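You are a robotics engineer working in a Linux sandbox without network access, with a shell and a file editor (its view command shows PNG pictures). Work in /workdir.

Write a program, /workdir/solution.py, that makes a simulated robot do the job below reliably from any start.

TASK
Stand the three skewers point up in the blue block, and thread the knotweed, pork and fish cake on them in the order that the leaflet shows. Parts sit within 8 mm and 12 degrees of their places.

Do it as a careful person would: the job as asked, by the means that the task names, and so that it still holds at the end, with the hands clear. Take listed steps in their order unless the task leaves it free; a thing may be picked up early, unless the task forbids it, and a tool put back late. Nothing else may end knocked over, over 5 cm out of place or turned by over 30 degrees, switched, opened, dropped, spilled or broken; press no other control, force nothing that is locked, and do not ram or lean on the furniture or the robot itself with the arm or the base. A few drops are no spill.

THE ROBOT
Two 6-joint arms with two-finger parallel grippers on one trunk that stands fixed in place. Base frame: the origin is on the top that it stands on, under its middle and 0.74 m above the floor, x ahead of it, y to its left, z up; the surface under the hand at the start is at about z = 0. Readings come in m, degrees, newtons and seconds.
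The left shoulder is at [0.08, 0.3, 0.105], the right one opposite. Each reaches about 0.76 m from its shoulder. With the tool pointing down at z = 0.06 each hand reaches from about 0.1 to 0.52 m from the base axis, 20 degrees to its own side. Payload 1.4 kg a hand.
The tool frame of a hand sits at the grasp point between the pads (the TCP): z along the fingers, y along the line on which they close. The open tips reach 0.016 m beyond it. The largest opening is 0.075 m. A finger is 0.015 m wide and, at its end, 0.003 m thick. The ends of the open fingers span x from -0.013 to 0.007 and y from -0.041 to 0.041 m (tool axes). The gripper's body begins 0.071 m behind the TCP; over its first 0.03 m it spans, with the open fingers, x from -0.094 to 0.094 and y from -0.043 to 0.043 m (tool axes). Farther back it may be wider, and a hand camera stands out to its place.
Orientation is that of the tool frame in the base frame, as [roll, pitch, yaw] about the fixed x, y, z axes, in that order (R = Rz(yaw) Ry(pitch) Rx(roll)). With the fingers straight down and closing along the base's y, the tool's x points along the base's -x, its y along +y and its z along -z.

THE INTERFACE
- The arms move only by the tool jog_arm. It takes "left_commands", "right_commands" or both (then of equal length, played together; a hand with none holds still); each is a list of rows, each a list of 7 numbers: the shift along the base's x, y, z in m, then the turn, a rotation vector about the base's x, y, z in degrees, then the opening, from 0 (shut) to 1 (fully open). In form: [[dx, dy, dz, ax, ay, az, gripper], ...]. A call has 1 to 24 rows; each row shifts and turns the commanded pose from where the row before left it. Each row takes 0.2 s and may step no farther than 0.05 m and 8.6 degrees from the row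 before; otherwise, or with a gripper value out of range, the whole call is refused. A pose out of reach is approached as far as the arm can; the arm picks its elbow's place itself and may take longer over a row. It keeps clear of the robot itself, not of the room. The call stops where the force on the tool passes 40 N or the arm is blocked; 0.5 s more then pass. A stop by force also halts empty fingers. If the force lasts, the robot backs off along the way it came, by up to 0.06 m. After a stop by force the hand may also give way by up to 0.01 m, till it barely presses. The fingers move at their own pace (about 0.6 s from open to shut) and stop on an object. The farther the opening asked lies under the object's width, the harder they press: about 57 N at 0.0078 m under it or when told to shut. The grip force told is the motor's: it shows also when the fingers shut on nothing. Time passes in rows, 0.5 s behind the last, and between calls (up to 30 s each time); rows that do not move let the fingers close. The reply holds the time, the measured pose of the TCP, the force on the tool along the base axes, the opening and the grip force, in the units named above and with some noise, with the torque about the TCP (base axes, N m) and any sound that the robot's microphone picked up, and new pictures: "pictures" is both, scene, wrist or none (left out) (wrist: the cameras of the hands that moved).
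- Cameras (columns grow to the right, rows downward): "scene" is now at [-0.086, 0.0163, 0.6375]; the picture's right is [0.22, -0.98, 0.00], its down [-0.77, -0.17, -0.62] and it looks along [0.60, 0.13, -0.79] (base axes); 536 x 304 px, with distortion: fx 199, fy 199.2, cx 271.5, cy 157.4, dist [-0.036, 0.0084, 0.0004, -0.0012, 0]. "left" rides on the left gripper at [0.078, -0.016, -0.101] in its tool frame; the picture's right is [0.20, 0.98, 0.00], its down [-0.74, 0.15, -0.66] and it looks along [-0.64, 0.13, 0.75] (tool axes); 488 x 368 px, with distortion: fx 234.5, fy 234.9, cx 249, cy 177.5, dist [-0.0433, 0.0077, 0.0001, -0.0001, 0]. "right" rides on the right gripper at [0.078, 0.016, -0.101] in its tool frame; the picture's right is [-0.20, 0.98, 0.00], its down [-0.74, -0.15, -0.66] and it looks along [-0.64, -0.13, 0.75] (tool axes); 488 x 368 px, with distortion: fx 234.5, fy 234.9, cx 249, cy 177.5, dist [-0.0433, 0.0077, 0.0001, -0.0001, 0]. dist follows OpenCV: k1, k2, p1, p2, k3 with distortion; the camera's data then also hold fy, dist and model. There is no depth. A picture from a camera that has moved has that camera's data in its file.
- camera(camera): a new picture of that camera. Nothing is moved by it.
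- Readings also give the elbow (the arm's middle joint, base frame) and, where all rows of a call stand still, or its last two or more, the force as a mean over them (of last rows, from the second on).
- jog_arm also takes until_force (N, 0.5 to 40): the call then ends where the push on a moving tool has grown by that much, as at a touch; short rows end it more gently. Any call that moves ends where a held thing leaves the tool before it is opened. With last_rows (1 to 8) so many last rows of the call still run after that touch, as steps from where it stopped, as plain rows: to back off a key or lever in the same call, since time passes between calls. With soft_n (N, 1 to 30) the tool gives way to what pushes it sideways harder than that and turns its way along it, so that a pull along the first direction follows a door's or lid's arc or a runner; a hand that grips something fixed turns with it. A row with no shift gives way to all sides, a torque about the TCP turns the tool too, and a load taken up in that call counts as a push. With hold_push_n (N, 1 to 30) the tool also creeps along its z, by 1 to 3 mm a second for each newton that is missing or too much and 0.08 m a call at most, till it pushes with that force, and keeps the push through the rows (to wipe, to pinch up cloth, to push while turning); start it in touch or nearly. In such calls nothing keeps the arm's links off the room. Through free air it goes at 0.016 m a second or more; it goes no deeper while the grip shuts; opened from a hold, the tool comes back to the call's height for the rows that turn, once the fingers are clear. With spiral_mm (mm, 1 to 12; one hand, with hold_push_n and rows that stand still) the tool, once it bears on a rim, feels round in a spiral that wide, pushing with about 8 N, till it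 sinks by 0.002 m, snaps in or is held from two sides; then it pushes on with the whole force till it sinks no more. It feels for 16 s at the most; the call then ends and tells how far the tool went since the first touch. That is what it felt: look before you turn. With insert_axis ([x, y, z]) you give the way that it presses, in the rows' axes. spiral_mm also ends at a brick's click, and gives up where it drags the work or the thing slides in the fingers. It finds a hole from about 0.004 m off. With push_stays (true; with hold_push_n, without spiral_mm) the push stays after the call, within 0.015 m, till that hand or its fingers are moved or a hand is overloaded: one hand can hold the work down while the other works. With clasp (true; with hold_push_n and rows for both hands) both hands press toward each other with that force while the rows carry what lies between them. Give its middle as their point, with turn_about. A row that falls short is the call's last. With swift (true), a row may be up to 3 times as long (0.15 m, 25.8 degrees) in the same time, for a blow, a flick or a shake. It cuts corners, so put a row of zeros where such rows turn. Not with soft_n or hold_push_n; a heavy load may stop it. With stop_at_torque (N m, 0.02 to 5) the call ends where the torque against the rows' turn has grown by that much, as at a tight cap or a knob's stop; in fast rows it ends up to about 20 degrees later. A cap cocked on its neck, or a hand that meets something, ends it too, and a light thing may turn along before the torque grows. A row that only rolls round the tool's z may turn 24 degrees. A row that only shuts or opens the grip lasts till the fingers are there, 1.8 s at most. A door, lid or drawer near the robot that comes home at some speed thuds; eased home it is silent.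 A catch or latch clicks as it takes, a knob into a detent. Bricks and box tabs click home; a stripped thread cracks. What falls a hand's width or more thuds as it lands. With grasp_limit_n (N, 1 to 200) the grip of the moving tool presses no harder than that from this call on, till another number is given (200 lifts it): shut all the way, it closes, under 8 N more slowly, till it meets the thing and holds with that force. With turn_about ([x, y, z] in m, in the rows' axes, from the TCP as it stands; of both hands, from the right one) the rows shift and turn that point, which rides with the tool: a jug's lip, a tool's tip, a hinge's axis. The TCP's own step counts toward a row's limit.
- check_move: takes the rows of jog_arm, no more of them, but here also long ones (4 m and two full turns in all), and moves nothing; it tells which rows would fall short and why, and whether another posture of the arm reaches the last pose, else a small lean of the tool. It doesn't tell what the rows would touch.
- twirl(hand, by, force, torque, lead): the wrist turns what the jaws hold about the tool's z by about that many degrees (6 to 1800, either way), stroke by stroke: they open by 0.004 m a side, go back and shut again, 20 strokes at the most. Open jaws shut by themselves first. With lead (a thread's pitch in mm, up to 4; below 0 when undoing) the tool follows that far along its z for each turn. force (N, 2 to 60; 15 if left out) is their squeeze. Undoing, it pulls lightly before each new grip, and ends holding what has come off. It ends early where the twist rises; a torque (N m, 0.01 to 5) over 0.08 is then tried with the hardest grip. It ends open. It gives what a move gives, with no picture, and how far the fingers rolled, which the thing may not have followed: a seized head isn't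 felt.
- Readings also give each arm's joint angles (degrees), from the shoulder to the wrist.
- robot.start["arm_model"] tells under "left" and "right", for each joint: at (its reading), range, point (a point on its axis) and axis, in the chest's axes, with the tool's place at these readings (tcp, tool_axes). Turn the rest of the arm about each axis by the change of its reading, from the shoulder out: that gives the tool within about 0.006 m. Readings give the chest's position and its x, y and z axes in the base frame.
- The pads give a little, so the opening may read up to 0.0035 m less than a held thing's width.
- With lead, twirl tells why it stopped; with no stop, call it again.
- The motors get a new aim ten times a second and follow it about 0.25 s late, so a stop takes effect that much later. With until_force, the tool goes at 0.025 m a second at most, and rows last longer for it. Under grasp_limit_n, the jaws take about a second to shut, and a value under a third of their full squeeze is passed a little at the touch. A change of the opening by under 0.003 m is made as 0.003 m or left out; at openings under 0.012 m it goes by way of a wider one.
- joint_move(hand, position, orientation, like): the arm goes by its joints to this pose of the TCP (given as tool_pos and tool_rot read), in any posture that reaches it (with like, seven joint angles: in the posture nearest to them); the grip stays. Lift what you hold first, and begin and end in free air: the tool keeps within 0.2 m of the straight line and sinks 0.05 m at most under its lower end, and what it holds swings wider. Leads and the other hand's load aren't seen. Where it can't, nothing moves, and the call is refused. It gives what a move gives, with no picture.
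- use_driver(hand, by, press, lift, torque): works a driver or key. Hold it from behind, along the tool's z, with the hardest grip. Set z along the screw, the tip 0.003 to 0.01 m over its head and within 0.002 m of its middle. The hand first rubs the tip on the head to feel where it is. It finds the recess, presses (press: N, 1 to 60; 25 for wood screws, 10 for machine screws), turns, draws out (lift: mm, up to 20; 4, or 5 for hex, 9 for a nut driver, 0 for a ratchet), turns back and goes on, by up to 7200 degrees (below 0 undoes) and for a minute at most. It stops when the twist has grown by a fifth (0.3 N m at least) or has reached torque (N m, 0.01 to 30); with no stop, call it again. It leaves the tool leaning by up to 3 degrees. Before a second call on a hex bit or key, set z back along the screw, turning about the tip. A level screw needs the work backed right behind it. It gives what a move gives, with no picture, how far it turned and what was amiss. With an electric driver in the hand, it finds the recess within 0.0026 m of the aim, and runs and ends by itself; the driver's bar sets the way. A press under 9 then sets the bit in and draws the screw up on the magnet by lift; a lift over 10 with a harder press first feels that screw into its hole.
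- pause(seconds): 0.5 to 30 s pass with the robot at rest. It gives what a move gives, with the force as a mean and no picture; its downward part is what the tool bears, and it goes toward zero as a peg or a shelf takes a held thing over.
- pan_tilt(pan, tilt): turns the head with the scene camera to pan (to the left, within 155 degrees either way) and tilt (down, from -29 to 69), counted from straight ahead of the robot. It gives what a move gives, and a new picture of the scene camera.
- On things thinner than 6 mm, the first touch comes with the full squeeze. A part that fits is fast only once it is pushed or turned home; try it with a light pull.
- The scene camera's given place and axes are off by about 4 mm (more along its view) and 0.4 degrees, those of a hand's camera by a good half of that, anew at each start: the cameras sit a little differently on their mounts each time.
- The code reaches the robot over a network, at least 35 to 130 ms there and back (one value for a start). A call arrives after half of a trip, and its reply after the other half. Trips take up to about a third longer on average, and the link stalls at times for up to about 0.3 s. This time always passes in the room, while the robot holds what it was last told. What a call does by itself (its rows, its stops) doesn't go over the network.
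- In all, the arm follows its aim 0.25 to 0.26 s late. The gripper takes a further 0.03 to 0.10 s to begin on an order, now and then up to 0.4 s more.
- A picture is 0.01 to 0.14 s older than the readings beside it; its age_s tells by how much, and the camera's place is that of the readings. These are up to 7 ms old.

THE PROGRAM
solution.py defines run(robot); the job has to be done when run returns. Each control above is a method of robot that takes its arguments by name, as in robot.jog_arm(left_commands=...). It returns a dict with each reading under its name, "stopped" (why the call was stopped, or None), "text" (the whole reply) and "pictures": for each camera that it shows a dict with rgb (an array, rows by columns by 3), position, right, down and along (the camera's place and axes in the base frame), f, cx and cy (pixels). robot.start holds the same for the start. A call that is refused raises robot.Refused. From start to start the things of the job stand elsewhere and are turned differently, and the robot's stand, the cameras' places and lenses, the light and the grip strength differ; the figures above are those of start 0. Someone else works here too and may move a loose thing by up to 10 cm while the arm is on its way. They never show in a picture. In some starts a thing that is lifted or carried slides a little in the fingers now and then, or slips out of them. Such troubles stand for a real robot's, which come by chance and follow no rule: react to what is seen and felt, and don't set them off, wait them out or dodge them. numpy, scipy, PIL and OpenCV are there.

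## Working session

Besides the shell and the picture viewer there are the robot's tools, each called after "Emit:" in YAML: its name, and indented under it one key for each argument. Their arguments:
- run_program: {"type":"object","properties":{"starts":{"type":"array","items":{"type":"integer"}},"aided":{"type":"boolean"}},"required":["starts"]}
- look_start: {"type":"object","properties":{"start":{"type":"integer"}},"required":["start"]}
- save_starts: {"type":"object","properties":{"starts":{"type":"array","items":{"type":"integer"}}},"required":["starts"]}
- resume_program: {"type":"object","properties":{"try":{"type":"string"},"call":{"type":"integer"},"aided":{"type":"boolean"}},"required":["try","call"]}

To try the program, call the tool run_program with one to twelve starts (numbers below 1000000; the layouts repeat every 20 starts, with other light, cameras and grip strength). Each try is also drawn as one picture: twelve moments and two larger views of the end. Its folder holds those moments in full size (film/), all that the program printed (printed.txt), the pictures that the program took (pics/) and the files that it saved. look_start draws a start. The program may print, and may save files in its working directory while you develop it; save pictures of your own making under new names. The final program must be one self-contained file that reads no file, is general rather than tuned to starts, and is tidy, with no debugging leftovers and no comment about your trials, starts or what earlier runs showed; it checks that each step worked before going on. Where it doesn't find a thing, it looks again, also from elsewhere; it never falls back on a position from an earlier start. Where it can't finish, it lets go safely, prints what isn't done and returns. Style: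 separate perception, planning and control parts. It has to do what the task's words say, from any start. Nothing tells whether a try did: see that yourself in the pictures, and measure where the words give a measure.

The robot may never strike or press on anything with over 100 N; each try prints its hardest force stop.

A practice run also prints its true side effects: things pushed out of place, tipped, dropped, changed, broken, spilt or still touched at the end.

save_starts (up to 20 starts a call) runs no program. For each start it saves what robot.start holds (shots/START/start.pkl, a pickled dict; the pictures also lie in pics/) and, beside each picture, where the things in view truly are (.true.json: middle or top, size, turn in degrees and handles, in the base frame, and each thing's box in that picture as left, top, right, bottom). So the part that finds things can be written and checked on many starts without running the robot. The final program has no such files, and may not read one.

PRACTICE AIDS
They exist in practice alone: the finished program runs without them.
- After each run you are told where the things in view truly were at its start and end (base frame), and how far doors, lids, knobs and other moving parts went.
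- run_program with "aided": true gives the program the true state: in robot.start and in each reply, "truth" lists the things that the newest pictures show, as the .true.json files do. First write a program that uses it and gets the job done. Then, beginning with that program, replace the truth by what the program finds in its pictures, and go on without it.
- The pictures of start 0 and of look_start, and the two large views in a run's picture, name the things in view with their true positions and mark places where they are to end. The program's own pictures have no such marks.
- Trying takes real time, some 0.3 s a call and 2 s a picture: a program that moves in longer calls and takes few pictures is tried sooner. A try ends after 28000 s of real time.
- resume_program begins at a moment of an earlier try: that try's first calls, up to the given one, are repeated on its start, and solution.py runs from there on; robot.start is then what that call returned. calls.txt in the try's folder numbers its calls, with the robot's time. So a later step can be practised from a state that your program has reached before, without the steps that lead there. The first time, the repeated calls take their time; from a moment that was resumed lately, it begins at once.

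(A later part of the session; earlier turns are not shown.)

```bash
cd /workdir && cat > dev/grips.py <<'E'
import sys,pickle,glob,numpy as np
def calls(run):
    d=glob.glob(f'/workdir/runs/{run}*')[0];return pickle.load(open(d+'/log.pkl','rb'))
if __name__=='__main__':
  for run in sys.argv[1:]:
    st,log=calls(run);print('==',run)
    for i,(n,a,r) in enumerate(log):
        if a.get('grasp_limit_n',200)<200:
            s='left' if 'left_commands' in a else 'right';g=a[s+'_commands'][0][6]
            prev=next(r2 for n2,a2,r2 in log[i-1::-1] if s+'_opening' in r2)
            seq=[]
            for n2,a2,r2 in log[i:]:
                if s+'_commands' in a2 and abs(a2[s+'_commands'][0][6]-g)>1e-6: break
                if s+'_opening' in r2: seq.append('%.1f/%.1f'%(r2[s+'_opening']*1000,r2[s+'_grasp_force']))
            print(i+1,s[0],'ask %.1f'%(g*75),'from %.1f'%(prev[s+'_opening']*1000),'dt %.1f'%(r['time_s']-prev['time_s']),' '.join(seq[:5]),'..',seq[-1])
E
python3 dev/grips.py 014_start3 014_start19 014_start15; python3 - <<'E'
import sys;sys.path.insert(0,'/workdir/dev')
from grips import *
st,log=calls('014_start3')
for i,(n,a,r) in enumerate(log):
    if a.get('grasp_limit_n',200)<200 and max(r['left_grasp_force'],r['right_grasp_force'])>40: print(i+1,a,r['text'][:1500]);break
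E
```

```text
== 014_start3
281 r ask 22.0 from 39.1 dt 2.2 22.1/5.7 22.1/5.2 22.1/5.2 22.1/5.2 22.1/5.7 .. 22.1/5.4
311 l ask 16.3 from 29.6 dt 1.6 17.3/4.3 17.3/4.4 17.3/3.7 17.3/3.8 17.3/3.9 .. 17.3/4.3
349 r ask 20.7 from 36.0 dt 1.6 22.4/4.9 22.4/5.0 22.4/5.2 22.4/5.2 22.4/5.3 .. 22.4/4.7
378 l ask 16.3 from 29.9 dt 1.6 16.0/9.5 16.0/9.5 16.0/8.9 16.0/10.2 16.0/9.9 .. 16.0/9.5
404 r ask 20.7 from 34.7 dt 2.5 21.8/6.7 21.8/6.9 21.8/6.6 21.8/7.0 21.8/6.6 .. 21.8/6.5
430 l ask 16.3 from 29.9 dt 2.2 15.6/51.0 15.6/51.1 15.6/51.1 15.6/51.7 15.6/51.1 .. 15.6/51.0
461 r ask 22.0 from 37.7 dt 1.9 22.1/0.8 .. 22.1/0.8
492 r ask 22.0 from 39.1 dt 1.7 21.1/1.1 21.1/1.1 21.1/1.2 21.1/1.5 21.1/1.2 .. 21.1/1.1
519 l ask 16.3 from 28.6 dt 1.4 17.3/3.9 17.3/4.1 17.3/4.3 17.3/4.2 17.3/4.3 .. 17.3/4.1
544 r ask 20.7 from 36.0 dt 1.6 20.4/11.9 20.4/11.6 20.4/11.3 20.4/12.4 20.4/11.5 .. 20.4/11.7
574 l ask 16.3 from 31.6 dt 1.8 16.7/4.8 16.7/4.8 16.7/4.8 16.7/4.9 16.7/4.3 .. 16.7/3.6
604 r ask 22.0 from 39.1 dt 1.9 21.4/4.0 21.4/3.4 21.4/3.9 21.4/3.1 21.4/3.8 .. 21.4/3.6
638 l ask 16.3 from 30.3 dt 1.8 16.3/5.7 16.3/5.7 16.3/5.9 16.3/6.1 16.3/5.3 .. 16.3/6.2
== 014_start19
369 r ask 20.7 from 35.1 dt 2.5 22.0/8.2 22.0/6.9 22.0/7.9 22.0/7.4 22.0/7.8 .. 22.0/8.2
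394 l ask 16.3 from 30.2 dt 1.6 17.1/0.1 .. 17.1/0.1
429 l ask 16.3 from 29.9 dt 2.5 15.7/59.2 15.7/58.7 15.7/59.5 15.7/58.4 15.7/59.5 .. 15.7/59.2
454 r ask 22.0 from 38.9 dt 2.0 16.2/23.4 22.3/0.0 22.3/0.1 22.3/0.1 22.3/0.1 .. 22.3/0.0
477 r ask 22.0 from 37.7 dt 1.8 22.6/3.1 22.6/3.4 22.6/3.1 22.6/3.1 22.6/2.9 .. 22.6/3.1
507 l ask 16.3 from 31.3 dt 1.6 15.9/12.3 15.9/12.5 15.9/12.7 15.9/12.2 15.9/12.3 .. 15.9/12.4
544 r ask 20.7 from 35.4 dt 1.8 20.9/8.8 20.9/8.7 20.9/9.5 20.9/8.4 20.9/8.7 .. 20.9/9.2
570 l ask 16.3 from 29.9 dt 2.3 15.7/58.9 15.7/59.1 15.7/58.6 15.7/59.3 15.7/58.3 .. 15.7/58.9
598 r ask 20.7 from 36.0 dt 2.3 22.0/7.0 22.0/6.4 22.0/6.5 22.0/7.5 22.0/7.0 .. 22.0/6.6
622 l ask 16.3 from 29.9 dt 1.6 17.1/0.1 .. 17.1/0.1
644 l ask 16.3 from 29.9 dt 1.7 16.2/6.2 16.2/6.7 16.2/6.5 16.2/6.9 16.2/6.5 .. 16.2/6.8
679 r ask 22.0 from 38.9 dt 2.0 21.2/7.4 21.2/6.5 21.2/6.3 21.2/6.9 21.2/6.7 .. 21.2/6.2
709 l ask 16.3 from 29.9 dt 1.6 16.2/6.8 16.2/6.7 16.2/6.2 16.2/6.9 16.2/6.2 .. 16.2/6.1
741 r ask 22.0 from 38.9 dt 2.0 22.9/0.2 .. 22.9/0.2
768 r ask 22.0 from 38.9 dt 2.0 22.9/0.1 .. 22.9/0.1
795 r ask 22.0 from 38.9 dt 2.0 22.9/0.1 .. 22.9/0.1
821 r ask 22.0 from 39.4 dt 1.8 21.5/1.6 21.5/1.2 21.5/1.2 21.5/1.3 21.5/1.0 .. 21.5/1.5
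== 014_start15
251 r ask 22.0 from 39.0 dt 2.2 21.8/0.0 .. 21.8/0.0
274 r ask 22.0 from 37.8 dt 1.8 21.6/0.4 .. 21.6/0.4
298 r ask 22.0 from 37.6 dt 2.1 20.0/7.0 21.8/0.1 21.8/0.0 21.8/0.0 21.8/0.1 .. 21.8/0.1
341 r ask 22.0 from 37.8 dt 2.0 20.0/7.4 21.8/1.4 21.8/1.1 21.8/1.4 21.8/1.2 .. 21.8/1.3
363 l ask 16.3 from 29.6 dt 1.8 16.0/11.8 16.0/11.9 16.0/12.2 16.0/12.4 16.0/12.1 .. 16.0/12.3
396 r ask 20.7 from 34.8 dt 1.8 20.8/6.0 20.8/5.2 20.8/6.3 20.8/6.3 20.8/5.9 .. 20.8/5.5
428 l ask 16.3 from 28.8 dt 1.6 16.6/0.1 .. 16.6/0.1
454 l ask 16.3 from 30.0 dt 2.2 17.0/6.1 17.2/6.8 17.2/6.9 17.2/6.7 17.2/6.6 .. 17.2/6.8
479 r ask 20.7 from 34.6 dt 2.1 22.4/7.4 22.4/7.2 22.4/7.0 22.4/6.9 22.4/7.2 .. 22.4/7.0
517 l ask 16.3 from 30.0 dt 1.7 15.6/44.3 15.6/44.4 15.6/44.7 15.6/44.3 15.6/44.1 .. 15.6/44.4
543 r ask 22.0 from 39.0 dt 2.0 20.4/2.1 20.4/1.8 20.4/1.6 20.6/1.2 20.6/2.4 .. 20.4/1.8
579 l ask 16.3 from 30.0 dt 1.6 16.2/5.8 16.2/6.3 16.2/6.6 16.2/6.2 16.2/6.4 .. 16.2/6.1
606 r ask 20.7 from 34.6 dt 2.2 21.8/6.7 21.8/6.6 21.8/7.2 21.8/7.2 21.8/6.9 .. 21.8/7.4
638 l ask 16.3 from 30.0 dt 1.7 17.0/0.1 .. 17.0/0.1
661 l ask 16.3 from 30.0 dt 1.6 17.0/0.0 .. 17.0/0.0
685 l ask 16.3 from 31.2 dt 2.0 16.4/5.4 16.4/5.5 16.4/5.8 16.4/5.9 16.4/5.9 .. 16.4/5.9
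712 r ask 22.0 from 39.0 dt 2.0 23.0/0.1 .. 23.0/0.1
739 r ask 22.0 from 38.0 dt 1.8 22.0/0.1 .. 22.0/0.1
765 r ask 22.0 from 39.2 dt 2.1 23.2/0.1 .. 23.2/0.1
792 r ask 22.0 from 38.0 dt 1.8 22.0/1.2 22.2/0.6 22.2/0.2 22.2/0.4 22.2/1.0 .. 22.2/0.7
430 {'left_commands': [[0.0, 0.0, 0.0, 0.0, 0.0, 0.0, 0.21733333333333332], [0.0, 0.0, 0.0, 0.0, 0.0, 0.0, 0.21733333333333332]], 'grasp_limit_n': 6} time_s: 641.4
left_tool_pos: [0.2252, 0.3562, 0.0194]
left_tool_rot: [179.8, 27.7, -84.7]
left_wrist_force: [-1.0, -0.3, 0.0]
left_mean force: [0.14, 0.07, -0.03]
left_ft_torque: [-0.03, 0.0, 0.02]
left_opening: 0.0156
left_grasp_force: 51.0
left_joint angles: [-6.2, -18.6, 0.0, 144.3, 54.0, 117.7, 89.1]
left_elbow: [-0.004, 0.2931, 0.3551]
right_tool_pos: [0.2583, 0.0084, 0.2025]
right_tool_rot: [179.2, 30.2, -122.5]
right_wrist_force: [-0.1, 0.4, -0.7]
right_mean force: [-0.14, -0.58, -0.29]
right_ft_torque: [0.0, -0.01, -0.01]
right_opening: 0.0326
right_grasp_force: 0.1
right_joint angles: [56.8, 4.2, 0.0, 84.9, 60.7, 88.9, -0.6]
right_elbow: [0.0821, -0.2669, 0.3684]
left joints allow a turn about the tool's z of: [230.0, -20.0]
chest position: [0.0, 0.0, 0.1051]
chest axes: [[1.0, 0.0, 0.0], [0.0, 1.0, 0.0], [0.0, 0.0, 1.0]]
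head pan, tilt: [0.1, 55.0]
stopped in row 2 (left hand): the held thing left the tool; the commanded pose is now the measured one
```

```bash
cd /workdir && python3 - <<'E'
import sys;sys.path.insert(0,'/workdir/dev')
from grips import *
for run in ('014_start3','014_start13','014_start15','014_start19'):
  st,log=calls(run);print('==',run)
  for i,(n,a,r) in enumerate(log):
    if a.get('grasp_limit_n',200)<200 and (r['stopped'] or abs(a[[k for k in a if 'comm' in k][0]][0][6]*75-22)<.1):
        s='left' if 'left_commands' in a else 'right'
        print(i+1,s,'ask %.1f'%(a[s+'_commands'][0][6]*75),r[s+'_opening'],r[s+'_grasp_force'],r[s+'_tool_pos'],r[s+'_tool_rot'],(r['stopped'] or '')[:50],[l for l in r['text'].split('\n') if 'sound' in l or 'heard' in l])
st,log=calls('014_start15')
seen=set()
for i,(n,a,r) in enumerate(log):
    for t in r.get('truth',[]) if isinstance(r.get('truth'),list) else []:
        if t['name']=='pork roll':
            k=str({k:v for k,v in t.items() if k not in('box','boxes')})
            if k not in seen and i<345: seen.add(k);print(i+1,k[:250])
E
```

```text
== 014_start3
281 right ask 22.0 0.0221 5.7 [0.2209, -0.1961, 0.0212] [180.0, 28.9, -177.7] stopped in row 2 (right hand): the held thing left []
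430 left ask 16.3 0.0156 51.0 [0.2252, 0.3562, 0.0194] [179.8, 27.7, -84.7] stopped in row 2 (left hand): the held thing left  []
461 right ask 22.0 0.0221 0.8 [0.2221, -0.246, 0.0202] [-179.3, 28.8, 146.4]  []
492 right ask 22.0 0.0211 1.1 [0.2197, -0.2461, 0.022] [-179.7, 29.3, 164.1]  []
604 right ask 22.0 0.0214 4.0 [0.2226, -0.1463, 0.0234] [179.0, 29.8, -154.8] stopped in row 2 (right hand): the held thing left []
== 014_start13
716 right ask 22.0 0.0223 0.1 [0.2894, -0.3215, 0.022] [-179.4, 29.5, -143.3] stopped in row 2 (right hand): the held thing left []
740 right ask 22.0 0.0214 0.9 [0.2883, -0.3201, 0.02] [-179.4, 29.2, -155.2]  []
952 right ask 22.0 0.0207 4.8 [0.2972, -0.2547, 0.02] [-179.6, 29.4, -137.3] stopped in row 2 (right hand): the held thing left []
1171 right ask 22.0 0.0221 5.5 [0.264, -0.2131, 0.0204] [179.3, 29.9, -89.9] stopped in row 2 (right hand): the held thing left []
== 014_start15
251 right ask 22.0 0.0218 0.0 [0.2316, -0.0972, 0.0256] [-178.5, 31.1, -69.5] stopped in row 2 (right hand): the force on the to []
274 right ask 22.0 0.0216 0.4 [0.2292, -0.205, 0.019] [-179.7, 30.2, -106.1] stopped in row 2 (right hand): the held thing left []
298 right ask 22.0 0.02 7.0 [0.2251, -0.2011, 0.0205] [-179.0, 30.0, -178.0] stopped in row 2 (right hand): the held thing left []
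341 right ask 22.0 0.02 7.4 [0.2296, -0.1508, 0.021] [-179.0, 30.4, -93.6] stopped in row 2 (right hand): the held thing left []
517 left ask 16.3 0.0156 44.3 [0.2259, 0.3566, 0.0236] [-179.1, 30.6, -101.7] stopped in row 2 (left hand): the held thing left  []
543 right ask 22.0 0.0204 2.1 [0.2286, -0.0992, 0.0202] [-179.1, 30.2, -117.5]  []
685 left ask 16.3 0.0164 5.4 [0.2622, 0.4299, 0.0214] [-177.8, -9.7, -31.0] stopped in row 2 (left hand): the held thing left  []
712 right ask 22.0 0.023 0.1 [0.2216, -0.2, 0.0207] [-179.2, 29.6, 158.1]  []
739 right ask 22.0 0.022 0.1 [0.2279, -0.2083, 0.0193] [-179.5, 29.8, -105.9]  []
765 right ask 22.0 0.0232 0.1 [0.2271, -0.2076, 0.0202] [-179.5, 30.1, -87.9]  []
792 right ask 22.0 0.022 1.2 [0.2274, -0.2054, 0.0195] [-179.9, 30.7, -70.0]  []
== 014_start19
429 left ask 16.3 0.0157 59.2 [0.338, 0.4187, 0.0173] [178.6, 27.9, 128.7] stopped in row 2 (left hand): the held thing left  []
454 right ask 22.0 0.0162 23.4 [0.2796, -0.252, 0.0225] [-177.2, 32.2, 132.6] stopped in row 2 (right hand): the held thing left []
477 right ask 22.0 0.0226 3.1 [0.2786, -0.1518, 0.0209] [-177.0, 31.0, 168.1]  []
507 left ask 16.3 0.0159 12.3 [0.3385, 0.315, 0.0174] [177.4, 28.6, 146.1] stopped in row 2 (left hand): the held thing left  []
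570 left ask 16.3 0.0157 58.9 [0.272, 0.4135, 0.0192] [176.2, 30.5, -136.6] stopped in row 2 (left hand): the held thing left  []
679 right ask 22.0 0.0212 7.4 [0.2922, -0.195, 0.021] [-177.2, 31.9, 150.7] stopped in row 2 (right hand): the held thing left []
741 right ask 22.0 0.0229 0.2 [0.2759, -0.253, 0.0215] [-176.6, 30.7, 156.2]  []
768 right ask 22.0 0.0229 0.1 [0.2776, -0.2512, 0.0229] [-177.1, 32.3, 138.7]  []
795 right ask 22.0 0.0229 0.1 [0.281, -0.2499, 0.0231] [-177.9, 33.1, 121.0]  []
821 right ask 22.0 0.0215 1.6 [0.2786, -0.2512, 0.0201] [-176.2, 29.8, 168.0]  []
1 {'name': 'pork roll', 'centre': [0.228, -0.098, 0.012], 'size': [0.027, 0.027, 0.022], 'yaw': -90.0, 'tilt': 0, 'foot_top_z': [0.001, 0.023]}
1 {'name': 'pork roll', 'centre': [0.228, -0.15, 0.012], 'size': [0.027, 0.027, 0.022], 'yaw': -90.0, 'tilt': 0, 'foot_top_z': [0.001, 0.023]}
1 {'name': 'pork roll', 'centre': [0.228, -0.202, 0.012], 'size': [0.027, 0.027, 0.022], 'yaw': -90.0, 'tilt': 0, 'foot_top_z': [0.001, 0.023]}
251 {'name': 'pork roll', 'centre': [0.229, -0.097, 0.012], 'size': [0.027, 0.027, 0.022], 'yaw': -95.0, 'tilt': 0, 'foot_top_z': [0.001, 0.023]}
274 {'name': 'pork roll', 'centre': [0.228, -0.202, 0.012], 'size': [0.027, 0.027, 0.022], 'yaw': -85.0, 'tilt': 0, 'foot_top_z': [0.001, 0.023]}
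298 {'name': 'pork roll', 'centre': [0.228, -0.202, 0.012], 'size': [0.027, 0.027, 0.022], 'yaw': -81.0, 'tilt': 0, 'foot_top_z': [0.001, 0.023]}
299 {'name': 'pork roll', 'centre': [0.229, -0.203, 0.012], 'size': [0.027, 0.027, 0.022], 'yaw': -69.0, 'tilt': 0, 'foot_top_z': [0.001, 0.023]}
341 {'name': 'pork roll', 'centre': [0.228, -0.149, 0.012], 'size': [0.027, 0.027, 0.022], 'yaw': -84.0, 'tilt': 0, 'foot_top_z': [0.001, 0.023]}
342 {'name': 'pork roll', 'centre': [0.227, -0.15, 0.04], 'size': [0.027, 0.027, 0.022], 'yaw': -74.0, 'tilt': 1, 'foot_top_z': [0.029, 0.051]}
343 {'name': 'pork roll', 'centre': [0.15, 0.136, 0.178], 'size': [0.027, 0.027, 0.022], 'yaw': -68.0, 'tilt': 2, 'foot_top_z': [0.166, 0.189]}
344 {'name': 'pork roll', 'centre': [0.15, 0.136, 0.178], 'size': [0.027, 0.027, 0.022], 'yaw': -68.0, 'tilt': 2, 'foot_top_z': [0.167, 0.19]}
345 {'name': 'pork roll', 'centre': [0.149, 0.137, 0.162], 'size': [0.027, 0.027, 0.022], 'yaw': -67.0, 'tilt': 1, 'foot_top_z': [0.151, 0.174]}
```

```bash
cd /workdir && ls runs | tr '\n' ' '; python3 - <<'E'
import sys;sys.path.insert(0,'/workdir/dev')
from grips import *
import os
for run in sorted(os.listdir('/workdir/runs')):
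  if not run[:3] in('009','010','011','012') or not os.path.exists(f'/workdir/runs/{run}/log.pkl'): continue
  st,log=calls(run);out=[]
  for i,(n,a,r) in enumerate(log):
    if a.get('grasp_limit_n',200)<200:
        s='left' if 'left_commands' in a else 'right';g=a[s+'_commands'][-1][6]
        prev=next(r2 for n2,a2,r2 in log[i-1::-1] if s+'_opening' in r2)
        nxt=[r2 for n2,a2,r2 in log[i+1:i+12] if s+'_opening' in r2][:3]
        out.append('%d %s lim%g ask%.0f from%.0f dt%.1f %.1f/%.1f%s > %s'%(i+1,s[0],a['grasp_limit_n'],g*75,prev[s+'_opening']*1000,r['time_s']-prev['time_s'],r[s+'_opening']*1000,r[s+'_grasp_force'],' STOP' if r['stopped'] else '',' '.join('%.1f/%.1f'%(x[s+'_opening']*1000,x[s+'_grasp_force']) for x in nxt)))
  if out: print('==',run);print('\n'.join(out))
E
```

```text
002_start1 003_start0 004_start8 005_start0 005_start12 005_start14 005_start3 006_start1 006_start2 007_start1 008_start2 009_start2 010_start2 011_start2 012_start0 012_start1 012_start3 012_start4 012_start5 012_start6 012_start7 012_start9 013_start17 014_start10 014_start11 014_start13 014_start15 014_start17 014_start19 014_start3 014_start4 == 011_start2
177 l lim4 ask0 from38 dt2.4 19.8/6.3 > 38.9/0.0 38.9/0.1 38.9/0.0
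211 r lim4 ask0 from39 dt2.2 21.2/3.1 > 39.2/0.1 39.2/0.0 39.2/0.1
241 r lim4 ask0 from39 dt1.9 20.9/6.3 > 38.9/0.1 38.9/0.1 38.9/0.0
271 r lim4 ask0 from38 dt1.7 21.6/3.4 > 38.5/0.1 38.5/0.1 38.5/0.0
301 r lim4 ask0 from37 dt1.9 23.4/2.9 > 23.4/2.8 23.4/2.7 23.4/3.2
331 l lim4 ask0 from29 dt2.4 16.6/6.8 > 16.6/6.3 16.6/6.5 16.6/6.3
381 r lim4 ask0 from36 dt2.0 21.2/5.9 > 21.2/5.2 21.2/5.6 21.2/5.3
413 l lim4 ask0 from30 dt2.5 16.2/6.6 > 16.2/6.1 16.2/6.5 16.2/6.0
== 012_start0
214 r lim3 ask0 from35 dt2.0 21.1/6.6 > 21.1/6.4 21.1/6.4 21.1/6.6
245 l lim3 ask0 from30 dt2.4 17.4/6.0 > 17.4/6.2 17.4/6.0 17.4/5.8
280 r lim3 ask0 from38 dt2.0 20.0/6.1 > 20.0/5.9 20.0/5.9 20.0/5.5
362 l lim3 ask0 from30 dt1.9 17.4/2.9 > 17.4/2.4 17.4/2.1 17.4/2.7
398 r lim3 ask0 from36 dt2.0 21.1/5.8 > 21.1/5.6 21.1/5.7 21.1/5.8
435 l lim3 ask0 from30 dt2.3 16.6/6.8 > 16.6/7.1 16.6/7.7 16.6/6.9
462 r lim3 ask0 from35 dt2.5 20.7/7.1 > 20.7/7.3 20.7/6.8 20.7/6.8
499 l lim3 ask0 from30 dt2.5 16.3/6.3 > 16.3/6.6 16.3/6.7 16.3/6.8
522 r lim3 ask0 from39 dt2.6 19.2/6.7 > 19.2/6.5 19.2/6.5 19.2/7.0
552 l lim3 ask0 from30 dt2.5 16.3/6.7 > 16.3/6.9 16.3/6.8 16.3/7.3
584 r lim3 ask0 from39 dt3.1 16.6/0.5 > 15.5/6.2 15.5/6.7 15.5/7.3
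== 012_start1
185 r lim3 ask0 from35 dt2.5 20.6/6.4 > 20.6/5.9 20.6/6.6 20.6/6.0
219 l lim3 ask0 from30 dt1.8 16.4/4.5 > 16.4/4.7 16.4/4.6 16.4/4.7
257 l lim3 ask0 from39 dt2.7 19.2/17.7 > 17.5/7.0 17.5/6.8 17.5/7.3
280 l lim3 ask0 from29 dt2.3 16.4/5.7 > 16.4/5.9 16.4/5.9 16.4/5.8
315 r lim3 ask0 from35 dt1.8 22.4/5.1 > 22.4/4.8 22.4/4.1 22.4/4.4
351 l lim3 ask0 from29 dt1.8 16.8/4.1 > 16.8/3.8 16.8/3.5 16.8/3.6
426 r lim3 ask0 from36 dt1.8 21.7/3.0 > 21.7/3.2 21.7/3.8 21.7/3.7
456 l lim3 ask0 from30 dt2.1 16.1/5.4 > 16.4/4.9 16.4/4.6 16.4/5.1
492 l lim3 ask0 from39 dt2.5 20.6/4.8 > 20.6/5.3 20.6/5.7 20.6/5.2
520 l lim3 ask0 from30 dt2.0 16.1/7.3 > 16.1/7.3 16.1/7.3 16.1/7.8
555 r lim3 ask0 from38 dt1.6 23.4/2.9 > 23.4/2.4 23.4/2.7 23.4/2.9
596 l lim3 ask0 from29 dt2.3 16.1/6.1 > 16.1/6.6 16.1/6.5 16.1/6.8
== 012_start5
211 r lim3 ask0 from35 dt1.8 22.3/3.6 > 22.3/3.8 22.3/3.5 22.3/3.5
245 l lim3 ask0 from31 dt2.4 16.4/7.0 > 16.4/6.4 16.4/6.6 16.4/6.6
286 r lim3 ask0 from39 dt2.0 20.4/6.1 > 20.2/5.9 20.2/6.2 20.2/5.2
416 l lim3 ask0 from30 dt1.8 17.4/4.8 > 17.4/4.2 17.4/5.0 17.4/4.6
491 r lim3 ask0 from33 dt2.8 0.2/0.0 > 35.3/0.1 35.3/0.1 35.3/0.0
524 r lim3 ask0 from36 dt2.5 22.1/7.4 > 22.1/7.3 22.1/8.2 22.1/7.2
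558 l lim3 ask0 from30 dt2.5 16.6/7.3 > 16.6/7.7 16.6/7.5 16.6/7.7
603 r lim3 ask0 from35 dt2.5 22.1/7.0 > 22.1/7.5 22.1/6.9 22.1/7.2
627 l lim3 ask0 from30 dt2.5 16.2/7.2 > 16.2/7.2 16.2/7.2 16.2/7.0
652 r lim3 ask0 from39 dt2.2 21.8/2.9 > 21.8/2.4 21.8/2.7 21.8/3.4
679 l lim3 ask0 from29 dt2.5 16.2/7.3 > 16.2/7.5 16.2/7.2 16.2/7.1
710 r lim3 ask0 from39 dt2.5 19.9/6.9 > 19.9/7.1 19.9/7.1 19.9/7.0
735 l lim3 ask0 from29 dt2.5 16.2/7.6 > 16.2/7.2 16.2/6.7 16.2/7.2
== 012_start6
220 r lim3 ask0 from39 dt2.2 21.6/2.7 > 21.6/2.8 21.6/3.1 21.6/3.3
247 l lim3 ask0 from30 dt2.3 17.3/6.8 > 17.3/6.9 17.3/7.1 17.3/7.2
== 012_start7
200 r lim3 ask0 from39 dt2.0 23.9/2.0 > 23.9/2.2 23.9/1.8 23.9/2.4
222 l lim3 ask0 from30 dt1.8 17.9/1.2 > 17.9/2.2 17.9/2.1 17.9/2.0
253 r lim3 ask0 from35 dt2.8 0.0/38.8 > 35.0/0.1 35.0/0.0 35.0/0.1
285 r lim3 ask0 from33 dt1.8 22.4/5.3 > 22.4/5.9 22.4/6.1 22.4/5.1
316 l lim3 ask0 from29 dt2.1 16.3/5.9 > 16.3/7.0 16.3/6.5 16.3/6.6
347 r lim3 ask0 from36 dt2.5 22.0/6.2 > 22.0/6.3 22.0/5.9 22.0/5.9
376 l lim3 ask0 from30 dt2.1 17.5/6.5 > 17.5/6.8 17.5/6.5 17.5/6.0
404 r lim3 ask0 from39 dt2.0 21.3/4.4 > 21.3/4.4 21.3/4.2 21.3/4.3
439 l lim3 ask0 from30 dt1.8 17.5/3.2 > 17.5/3.1 17.5/3.6 17.5/3.0
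468 r lim3 ask0 from36 dt2.5 21.7/5.8 > 21.7/5.5 21.7/5.7 21.3/3.7
```

```bash
cd /workdir && awk -F'[][]' '$2>=120 && $2<=250' runs/014_start13/notes.txt | cut -c1-210 | head -60
```

```text
[124]   held skewer m 0.59 tool [ 25.8  -1.  103.6] ang -15.5 block [-60.9   0.5  44.3] lean [-0.4 -0.2] spin 0.5 F [-0.4, 0.7, -0.9] op 0.0028 52.0
[131]   held skewer m 0.57 tool [ 25.8  -0.7 105.2] ang -15.6 block [-62.9   0.1  39.1] lean [ 0.1 -0.2] spin -0.9 F [0.1, -1.5, 5.3] op 0.0028 52.4
[131]   SPIRAL
[132] STOP stopped in row 4 (left hand): it sank and bears again, or is held from two sides; the commanded pose is now the measured one
[134]   held skewer m 0.50 tool [ 24.7  -1.4 106.6] ang -14.1 block [-59.5   1.5   7.5] lean [-1.6 -1.1] spin -1.4 F [-0.1, 0.1, -0.2] op 0.0028 51.9
[137]   held skewer m 0.52 tool [ 25.9  -1.  107.3] ang -14.7 block [-61.    1.   13.5] lean [-0.6 -0.4] spin -1.1 F [-0.5, 1.1, -2.4] op 0.0025 52.0
[140]   held skewer m 0.52 tool [ 26.   -1.5 106.3] ang -14.8 block [-60.9   0.5  14.2] lean [-0.8 -0.2] spin -0.4 F [0.9, -1.6, -0.3] op 0.0025 52.2
[143]   held skewer m 0.56 tool [ 25.9  -0.9 105.3] ang -15.4 block [-61.4   0.8  48. ] lean [-0.5 -0. ] spin -1.1 F [0.4, 0.6, -1.1] op 0.0025 52.2
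[149]   held skewer m 0.56 tool [ 25.7  -0.8 106.4] ang -14.9 block [-62.6  -0.1  46.2] lean [-0.2 -0.2] spin 0.2 F [0.1, -0.1, 0.2] op 0.0028 52.0
[155]   held skewer m 0.56 tool [ 26.1  -0.2 105.2] ang -15.4 block [-61.8   0.4  44.9] lean [0.6 0.5] spin 0.1 F [-0.1, 0.1, 0.2] op 0.0028 51.8
[158]   held skewer m 0.56 tool [ 25.9  -0.9 105.5] ang -15.2 block [-61.4   0.2  36.1] lean [0.3 0.5] spin -0.2 F [-1.7, 0.8, 2.2] op 0.0028 51.6
[161]   held skewer m 0.57 tool [ 26.4  -1.3 105.8] ang -15.3 block [-61.2   0.3  33.1] lean [-0.4 -0.6] spin -0.3 F [-0.7, 0.4, 5.5] op 0.0028 52.4
[165]   held skewer m 0.57 tool [ 25.3  -0.8 103.6] ang -15.6 block [-62.5  -2.1  55.5] lean [0.3 0.7] spin 0.7 F [-1.2, 2.0, -2.2] op 0.0025 52.2
[171]   held skewer m 0.57 tool [ 25.4   0.1 102.3] ang -16.0 block [-63.3   1.2  49.3] lean [ 0.8 -0.1] spin -0.3 F [3.5, -1.9, 1.2] op 0.0028 52.2
[177]   held skewer m 0.58 tool [ 25.9  -1.2 105. ] ang -15.4 block [-60.1  -0.3  42.8] lean [-1.1 -0.1] spin -1.1 F [-1.2, 0.0, -1.2] op 0.0028 52.2
[183]   held skewer m 0.57 tool [ 26.1  -1.  105.3] ang -15.5 block [-63.    0.5  42.2] lean [ 0.5 -0.1] spin -0.9 F [1.0, -1.0, -0.3] op 0.0028 51.7
[189]   held skewer m 0.58 tool [ 25.6  -0.5 102.8] ang -15.6 block [-62.    0.   46.6] lean [0.1 0. ] spin 1.8 F [0.3, 0.3, 0.4] op 0.0028 51.9
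[196]   held skewer m 0.58 tool [ 26.1  -0.7 104.3] ang -15.6 block [-61.9   0.2  37.4] lean [-0.5 -0.5] spin -1.4 F [1.0, -0.1, 2.7] op 0.0028 51.7
[199]   held skewer m 0.55 tool [ 25.9  -1.4 105.1] ang -15.2 block [-60.6   0.4  30.9] lean [-1.4 -1.2] spin -1.5 F [-0.1, -0.4, 4.2] op 0.0028 51.9
[204]   held skewer m 0.58 tool [ 25.9  -0.6 103.3] ang -15.9 block [-62.6  -0.5  50.4] lean [0.3 0.5] spin 0.0 F [-1.2, 1.3, -0.2] op 0.0028 52.5
[210]   held skewer m 0.57 tool [ 26.4  -0.4 103.7] ang -16.0 block [-61.9  -0.7  48.1] lean [ 0.1 -0.2] spin -1.0 F [0.4, -1.2, 0.3] op 0.0028 52.3
[216]   held skewer m 0.57 tool [ 26.3  -0.2 105.7] ang -15.5 block [-60.2   1.9  39.8] lean [-0.5 -0.4] spin -1.3 F [-1.7, 3.2, -3.2] op 0.0028 52.1
[222]   held skewer m 0.57 tool [ 25.9  -0.9 104.8] ang -15.4 block [-60.4   0.9  44.4] lean [-0.4  0.2] spin 1.2 F [0.2, 0.5, 0.2] op 0.0028 52.0
[228]   held skewer m 0.58 tool [ 26.   -0.7 103.6] ang -15.7 block [-61.1  -0.   47.5] lean [0.2 0. ] spin 0.8 F [-0.4, -0.6, 0.8] op 0.0028 52.1
[235]   held skewer m 0.58 tool [ 26.   -1.1 103.9] ang -15.6 block [-59.9   1.4  40.1] lean [-0.9 -0.5] spin -0.6 F [1.5, -1.6, 4.3] op 0.0028 51.8
[235]   SPIRAL
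[238]   held skewer m 0.57 tool [ 26.8  -1.  103.7] ang -16.2 block [-58.8   3.2  39.8] lean [-1.  -1.6] spin -0.2 F [1.4, -0.8, 7.6] op 0.0028 51.5
[241] PRINT Setback: the skewer does not go into its slot.
[241] TAKE STOCK
[248]   watcher [236.3 -34.7  66.2] tilt 26 az 139 dist 202 worker tilt 16 az -39 down to 116
[250]   held skewer m 0.62 tool [ 26.5  -0.4 102.3] ang -16.2 block [-63.6   4.1  67.1] lean [-0.3  0.2] spin 0.4 F [-0.5, 0.4, -0.9] op 0.0028 52.1
```

```bash
cd /workdir && cat dev/jumps.py dev/pv.py dev/fv.py; python3 dev/jumps.py runs/014_start*
```

```text
"""jumps.py rundirs: true moves of things while nobody held them"""
import sys,pickle,numpy as np
for d in sys.argv[1:]:
    s,L=pickle.load(open(d+'/log.pkl','rb'));last={}
    for i,r in enumerate([s]+[x[2] for x in L]):
        for t in r.get('truth',()):
            k=t.get('id',t['name']);c=np.array(t['centre'])
            if 'ring' in k and 'tray' not in k or 'roll' in k and 'tray' not in k or 'bamboo' in k: continue
            if k in last and np.linalg.norm(c-last[k][1])>.008: print(d[-8:],k,last[k][0],'->',i,last[k][1],c)
            last[k]=(i,c)
"""pv.py run call... : hand pictures of a run near the fingers, flipped; prints truth"""
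import sys,pickle,glob,cv2,numpy as np
sys.path.insert(0,'/workdir/dev')
from mont import mont
ims=[]
for arg in sys.argv[1:]:
    if '_' in arg: s,L=pickle.load(open(glob.glob(f'/workdir/runs/{arg}')[0]+'/log.pkl','rb'));run=arg;continue
    a,_,b=arg.partition('-')
    for i in range(int(a),int(b or a)+1):
        for c,d in L[i-1][2].get('pictures',{}).items():
            im=d['rgb'][...,::-1]
            if c!='scene': im=im[::-1,::-1][110:,70:420]
            im=im.copy();cv2.putText(im,f'{run[-2:]} {i} {c}',(3,14),0,.5,(0,255,255),1);ims.append(im)
mont(ims,'/workdir/tmp/m.png',4,1.1)
"""fv.py run call... : zoomed fits"""
import sys,pickle,glob
sys.path.insert(0,'/workdir/dev')
from sol import *
from mont import mont
def pic(t):
    p=Picture.__new__(Picture);p.camera,rgb,p.pose,p.focus,p.centre,cover=t;p.rgb=rgb.astype(np.float32);p.cover=cover.astype(np.float32);p.size=np.array(rgb.shape[1::-1]);p.likeness={}
    smooth=cv2.GaussianBlur(p.rgb,(0,0),.7);r,g,b=np.moveaxis(np.log(smooth+6),-1,0);p.light,w,l=smooth.mean(-1),r-b,g-(r+b)/2
    grey=(p.light>70)&(smooth.max(-1)<245)&(abs(w-.08)<.33)&(abs(l)<.12);p.warm=w-np.median(w[grey]);p.lush=l-np.median(l[grey]);p.tones=np.log(cv2.GaussianBlur(p.rgb,(0,0),.5)+25)
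    return p
def zoom(p,centre,solids=(),half=(30,30),k=4,text=''):
    c=np.round(p.project(centre)).astype(int);M=np.array([[-k,0,k*(c[0]+half[0])],[0,-k,k*(c[1]+half[1])]],float)
    im=np.clip(cv2.warpAffine(p.rgb,M,(2*k*half[0],2*k*half[1]),flags=cv2.INTER_CUBIC),0,255).astype(np.uint8)[...,::-1].copy()
    for so,po in solids:
        _,n,loc,*_=so.outline((inverse(p.pose)@po)[None])
        for u,v in zip(p.flatten(loc),p.shows(loc)): cv2.circle(im,tuple(((M@[*u,1])*16).astype(int)),18,(0,255,255) if v else (255,0,255),-1,cv2.LINE_AA,4)
    cv2.putText(im,text,(3,14),0,.45,(0,0,255),1);return im
if __name__=='__main__':
  ims=[];tag='held'
  for arg in sys.argv[1:]:
    if '_' in arg: F=pickle.load(open(glob.glob(f'/workdir/runs/{arg}')[0]+'/fits.pkl','rb'));run=arg;continue
    if arg.isalpha(): tag=arg;continue
    a,_,b=arg.partition('-')
    for n,t,ps,kind,pose,m in F:
        if int(a)<=n<=int(b or a) and t==tag:
            for p in ps: ims.append(zoom(pic(p),apply(pose,[0,0,(.015 if t=='held' else .135)*(kind=='skewer')]),[(SOLIDS[kind],pose)],text='%s %d %s %.2f'%(run[-2:],n,p[0],m)))
  mont(ims,'/workdir/tmp/m.png',6,1)
```

```bash
cd /workdir && cat > dev/mv.py <<'E'
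"""mv.py run a b: asked and achieved moves"""
import sys;sys.path.insert(0,'/workdir/dev')
from grips import *
from scipy.spatial.transform import Rotation as R
np.set_printoptions(precision=1,suppress=True,linewidth=200,sign=' ',floatmode='fixed')
st,log=calls(sys.argv[1]);a0,b0=map(int,sys.argv[2:4]);last=st
for i,(n,a,r) in enumerate(log):
    if a0<=i+1<=b0:
        if n=='jog_arm':
            s='left' if 'left_commands' in a else 'right';rows=np.array(a[s+'_commands'])
            d=(np.array(r[s+'_tool_pos'])-last[s+'_tool_pos'])*1000
            rot=(R.from_euler('xyz',r[s+'_tool_rot'],degrees=True)*R.from_euler('xyz',last[s+'_tool_rot'],degrees=True).inv()).as_rotvec(degrees=True)
            print(i+1,s[0],len(rows),'ask',rows[:,:3].sum(0)*1000,rows[:,3:6].sum(0),'got',d,rot,'dq',np.delete(np.array(r[s+'_joint angles'])-last[s+'_joint angles'],2),'F',np.array(r[s+'_wrist_force']),(r['stopped'] or '')[20:60])
        else: print(i+1,n,a)
    if 'left_tool_pos' in r: last=r
E
python3 dev/mv.py 014_start13 162 190
```

```text
162 l 4 ask [ 0.5 -0.1 18.2] [ 0.2  0.7 -0.0] got [ 2.5 -1.7 -0.1] [ 1.3  1.4 -0.1] dq [-0.1  2.7 -3.7  2.9 -0.1 -0.2] F [-1.8  2.0 -2.8] 
163 l 3 ask [-1.4  2.3 18.3] [-1.1 -0.7  0.1] got [-3.0  2.9 20.1] [-0.7 -0.3  0.2] dq [-0.1 -1.0 -3.1  3.5 -0.3  0.1] F [-1.2  2.0 -2.2] 
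164 camera {'camera': 'left'}
165 camera {'camera': 'right'}
166 l 2 ask [ 0.8 -0.0 -7.4] [-0.3 -0.7 -0.7] got [ 1.7 -0.8 -6.4] [-0.4 -0.6 -0.2] dq [-0.1 -0.7  2.3 -2.5  0.0 -0.3] F [ 0.7 -1.1  1.7] 
167 l 2 ask [-0.8  0.8 -1.0] [ 0.1 -0.1 -0.6] got [-0.8  1.2  0.1] [-0.2 -0.2 -0.7] dq [ 0.0 -0.6  0.8 -0.5 -0.1 -0.6] F [ 0.1 -0.2 -0.2] 
168 l 2 ask [-0.1 -0.4 -1.2] [ 0.3  0.1  0.1] got [-0.3 -0.5 -0.5] [ 0.4 -0.2 -0.2] dq [ 0.3  0.1  0.0  0.1  0.3  0.0] F [-2.6  3.5 -2.4] 
169 l 2 ask [-0.6 -0.7 -0.7] [ 0.0  0.3  0.1] got [-0.2 -0.4 -0.7] [-0.0  0.1  0.1] dq [ 0.0  0.1 -0.1  0.0  0.0  0.0] F [ 3.5 -1.9  1.2] 
170 camera {'camera': 'left'}
171 camera {'camera': 'right'}
172 l 2 ask [-1.0 -0.0 -5.3] [-0.8  0.1  0.3] got [-0.3 -1.5 -6.1] [-0.5  0.4  0.3] dq [-0.1  0.0  1.5 -1.4 -0.6  0.4] F [ 2.2 -2.9  1.5] 
173 l 2 ask [-0.3  1.9  0.9] [-0.3 -0.3  0.2] got [-0.9  2.3 -0.5] [-0.2 -0.2  0.2] dq [-0.2 -0.9  1.2 -0.7  0.0  0.1] F [ 0.8 -2.0  1.0] 
174 l 2 ask [ 1.0  0.1  1.3] [-0.1 -0.0  0.1] got [ 0.5  0.0  0.2] [-0.1  0.1  0.1] dq [ 0.0  0.1 -0.1  0.0  0.0  0.0] F [-3.1  1.9 -3.0] 
175 l 2 ask [ 0.5  0.0  1.2] [-0.0 -0.1  0.0] got [ 0.6 -0.4  2.8] [-0.2 -0.2  0.0] dq [-0.1  0.0 -0.5  0.3  0.0  0.0] F [-1.2  0.0 -1.2] 
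176 camera {'camera': 'left'}
177 camera {'camera': 'right'}
178 l 2 ask [ 0.5 -0.1  1.2] [ 1.0  0.2  1.2] got [ 0.7  0.2  2.0] [ 0.6  0.0  1.3] dq [ 0.1  0.6 -1.4  1.2  0.8  1.2] F [-1.4  1.0 -0.4] 
179 l 2 ask [-0.8 -0.9 -0.8] [ 0.4  0.2 -0.2] got [-0.6 -0.2 -0.7] [ 0.3  0.0 -0.0] dq [ 0.3  0.2  0.0  0.1  0.2  0.1] F [ 0.0  0.8 -1.5] 
180 l 2 ask [-0.5 -1.0 -0.1] [ 0.2  0.1 -0.2] got [ 0.5 -0.5  0.4] [ 0.4  0.5 -0.3] dq [-0.1  0.7 -1.1  0.9 -0.1 -0.3] F [ 0.1  0.9  0.0] 
181 l 2 ask [-0.8 -0.3 -0.5] [-0.2 -0.3 -0.0] got [-0.6 -0.3 -2.0] [ 0.1 -0.3  0.1] dq [ 0.2 -0.3  0.8 -0.7  0.3  0.1] F [ 1.0 -1.0 -0.3] 
182 camera {'camera': 'left'}
183 camera {'camera': 'right'}
184 l 2 ask [-0.3 -0.1  1.8] [-0.5  0.1  0.9] got [-0.9  0.0  1.2] [-0.6  0.1  0.8] dq [-0.1 -0.4  0.3 -0.1 -0.3  0.9] F [ 1.8 -1.3  0.7] 
185 l 2 ask [ 1.1  0.5  0.6] [ 0.1  0.0  0.2] got [ 0.0  0.0 -0.2] [ 0.1  0.1 -0.0] dq [ 0.0  0.1  0.0  0.0  0.1 -0.1] F [-0.6  0.4 -1.1] 
186 l 2 ask [ 1.2  0.5  0.8] [ 0.0 -0.0  0.2] got [ 0.8  0.3  3.5] [-0.1 -0.1  0.3] dq [-0.1  0.1 -0.9  0.7  0.0  0.3] F [-0.9 -0.2  0.3] 
187 l 2 ask [ 0.7  0.5 -2.7] [ 0.1  0.0 -0.0] got [ 0.4  0.2 -2.7] [ 0.0  0.0  0.1] dq [-0.1 -0.1  0.6 -0.6  0.0  0.0] F [ 0.3  0.3  0.4] 
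188 camera {'camera': 'left'}
189 camera {'camera': 'right'}
190 l 2 ask [-0.0  0.2 -2.6] [-0.0 -0.1 -1.8] got [ 0.7  0.8 -2.8] [ 0.1  0.0 -1.8] dq [-0.1  0.0  0.6 -0.5 -0.5 -1.9] F [-1.1  0.3  0.9] 
```

```bash
cd /workdir && python3 dev/mv.py 014_start13 152 161; python3 dev/mv.py 014_start13 190 202; python3 dev/fv.py 014_start13 held 155 158 161 196 199 235; python3 - <<'E'
import sys;sys.path.insert(0,'/workdir/dev')
from grips import *
st,log=calls('014_start13');last=None
for i,(n,a,r) in enumerate(log[:480]):
    for t in r.get('truth',[]):
        if 'block' in t['name'] and (t['centre'],t['yaw'])!=last: last=(t['centre'],t['yaw']);print(i+1,t['centre'],t['yaw'],t['tilt'])
E
```

```text
152 l 2 ask [-0.1 -0.2 -0.1] [ 0.2  0.2  0.1] got [-0.5  0.3 -0.1] [-0.0  0.4 -0.3] dq [-0.1  0.2 -0.3  0.4 -0.4 -0.3] F [-2.1  0.8 -1.3] 
153 l 2 ask [ 1.0  0.0  0.1] [ 0.2 -0.2  0.5] got [ 1.5 -1.5 -0.1] [ 0.2 -0.0  0.4] dq [ 0.0  0.5 -0.6  0.2  0.3  0.4] F [-0.1  0.1  0.2] 
154 camera {'camera': 'left'}
155 camera {'camera': 'right'}
156 l 5 ask [ -0.1  -0.2 -11.9] [ 0.0  0.0 -0.0] got [ 0.5  0.8 -8.6] [ 0.1  0.1  0.2] dq [-0.1 -0.2  2.2 -1.9  0.0  0.0] F [-1.7  0.8  2.2] 
157 camera {'camera': 'left'}
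158 camera {'camera': 'right'}
159 l 6 ask [ -0.1  -0.2 -13.1] [ 0.0  0.0 -0.0] got [-2.4  0.4 -2.5] [-0.8 -1.2 -0.3] dq [ 0.3 -1.9  3.2 -2.7  0.3  0.0] F [-0.7  0.4  5.5] 
160 camera {'camera': 'left'}
161 camera {'camera': 'right'}
190 l 2 ask [-0.0  0.2 -2.6] [-0.0 -0.1 -1.8] got [ 0.7  0.8 -2.8] [ 0.1  0.0 -1.8] dq [-0.1  0.0  0.6 -0.5 -0.5 -1.9] F [-1.1  0.3  0.9] 
191 l 2 ask [-0.7 -0.6  0.2] [-0.2 -0.1 -0.2] got [-0.5 -0.5 -0.8] [ 0.1  0.1 -0.1] dq [ 0.1  0.0  0.3 -0.2  0.1  0.1] F [ 0.4  0.6 -0.6] 
192 l 2 ask [-0.7 -0.6  0.9] [-0.2 -0.2 -0.2] got [ 0.4 -0.8 -0.2] [-0.3 -0.4 -0.4] dq [ 0.1 -0.3  0.4 -0.7  0.0 -0.3] F [-0.1  0.0  0.3] 
193 l 2 ask [-1.5 -0.2  1.2] [ 0.0  0.3  0.1] got [-2.3  1.5  1.6] [ 0.1  0.4  0.0] dq [ 0.0 -0.1 -0.3  0.8 -0.3  0.0] F [-1.5  0.9  0.2] 
194 l 5 ask [ -0.1  -0.2 -11.4] [ 0.0  0.0 -0.0] got [ 0.0 -1.0 -5.4] [-0.5 -0.6 -0.1] dq [ 0.1 -0.8  2.4 -2.3  0.1  0.0] F [ 1.0 -0.1  2.7] 
195 camera {'camera': 'left'}
196 camera {'camera': 'right'}
197 l 6 ask [ -0.1  -0.2 -14.4] [ 0.0  0.0 -0.0] got [-0.4  0.9 -5.7] [-0.6 -0.5 -0.0] dq [-0.1 -1.2  2.8 -2.4 -0.1  0.0] F [-0.1 -0.4  4.2] 
198 camera {'camera': 'left'}
199 camera {'camera': 'right'}
200 l 4 ask [ 1.6 -1.2 18.7] [ 1.0  1.0  0.3] got [ 3.5 -3.7  0.2] [ 2.2  2.1  0.1] dq [ 0.0  4.3 -5.7  4.5  0.1  0.0] F [-1.5  2.1 -3.3] 
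201 l 3 ask [-2.1  2.4 18.5] [-1.1 -1.1  0.2] got [-2.0  3.6 24.9] [-1.8 -1.6  0.7] dq [-0.2 -2.5 -2.3  2.4  0.0  0.5] F [-2.2  0.9 -1.2] 
202 l 2 ask [ 0.7 -0.5 -6.4] [ 0.7  0.5 -0.3] got [-0.5 -0.7 -7.5] [ 0.8  0.8 -0.2] dq [ 0.1  0.8  0.6 -0.4  0.0 -0.1] F [-1.2  1.3 -0.2] 
1 [0.322, -0.018, 0.02] 90.0 0
102 [0.321, -0.018, 0.02] 91.0 0
163 [0.32, -0.018, 0.02] 91.0 0
201 [0.32, -0.018, 0.02] 92.0 0
335 [0.319, -0.018, 0.02] 92.0 0
352 [0.317, -0.017, 0.02] 94.0 0
410 [0.317, -0.018, 0.02] 94.0 0
419 [0.312, -0.019, 0.02] 97.0 0
469 [0.308, -0.021, 0.02] 99.0 0
```

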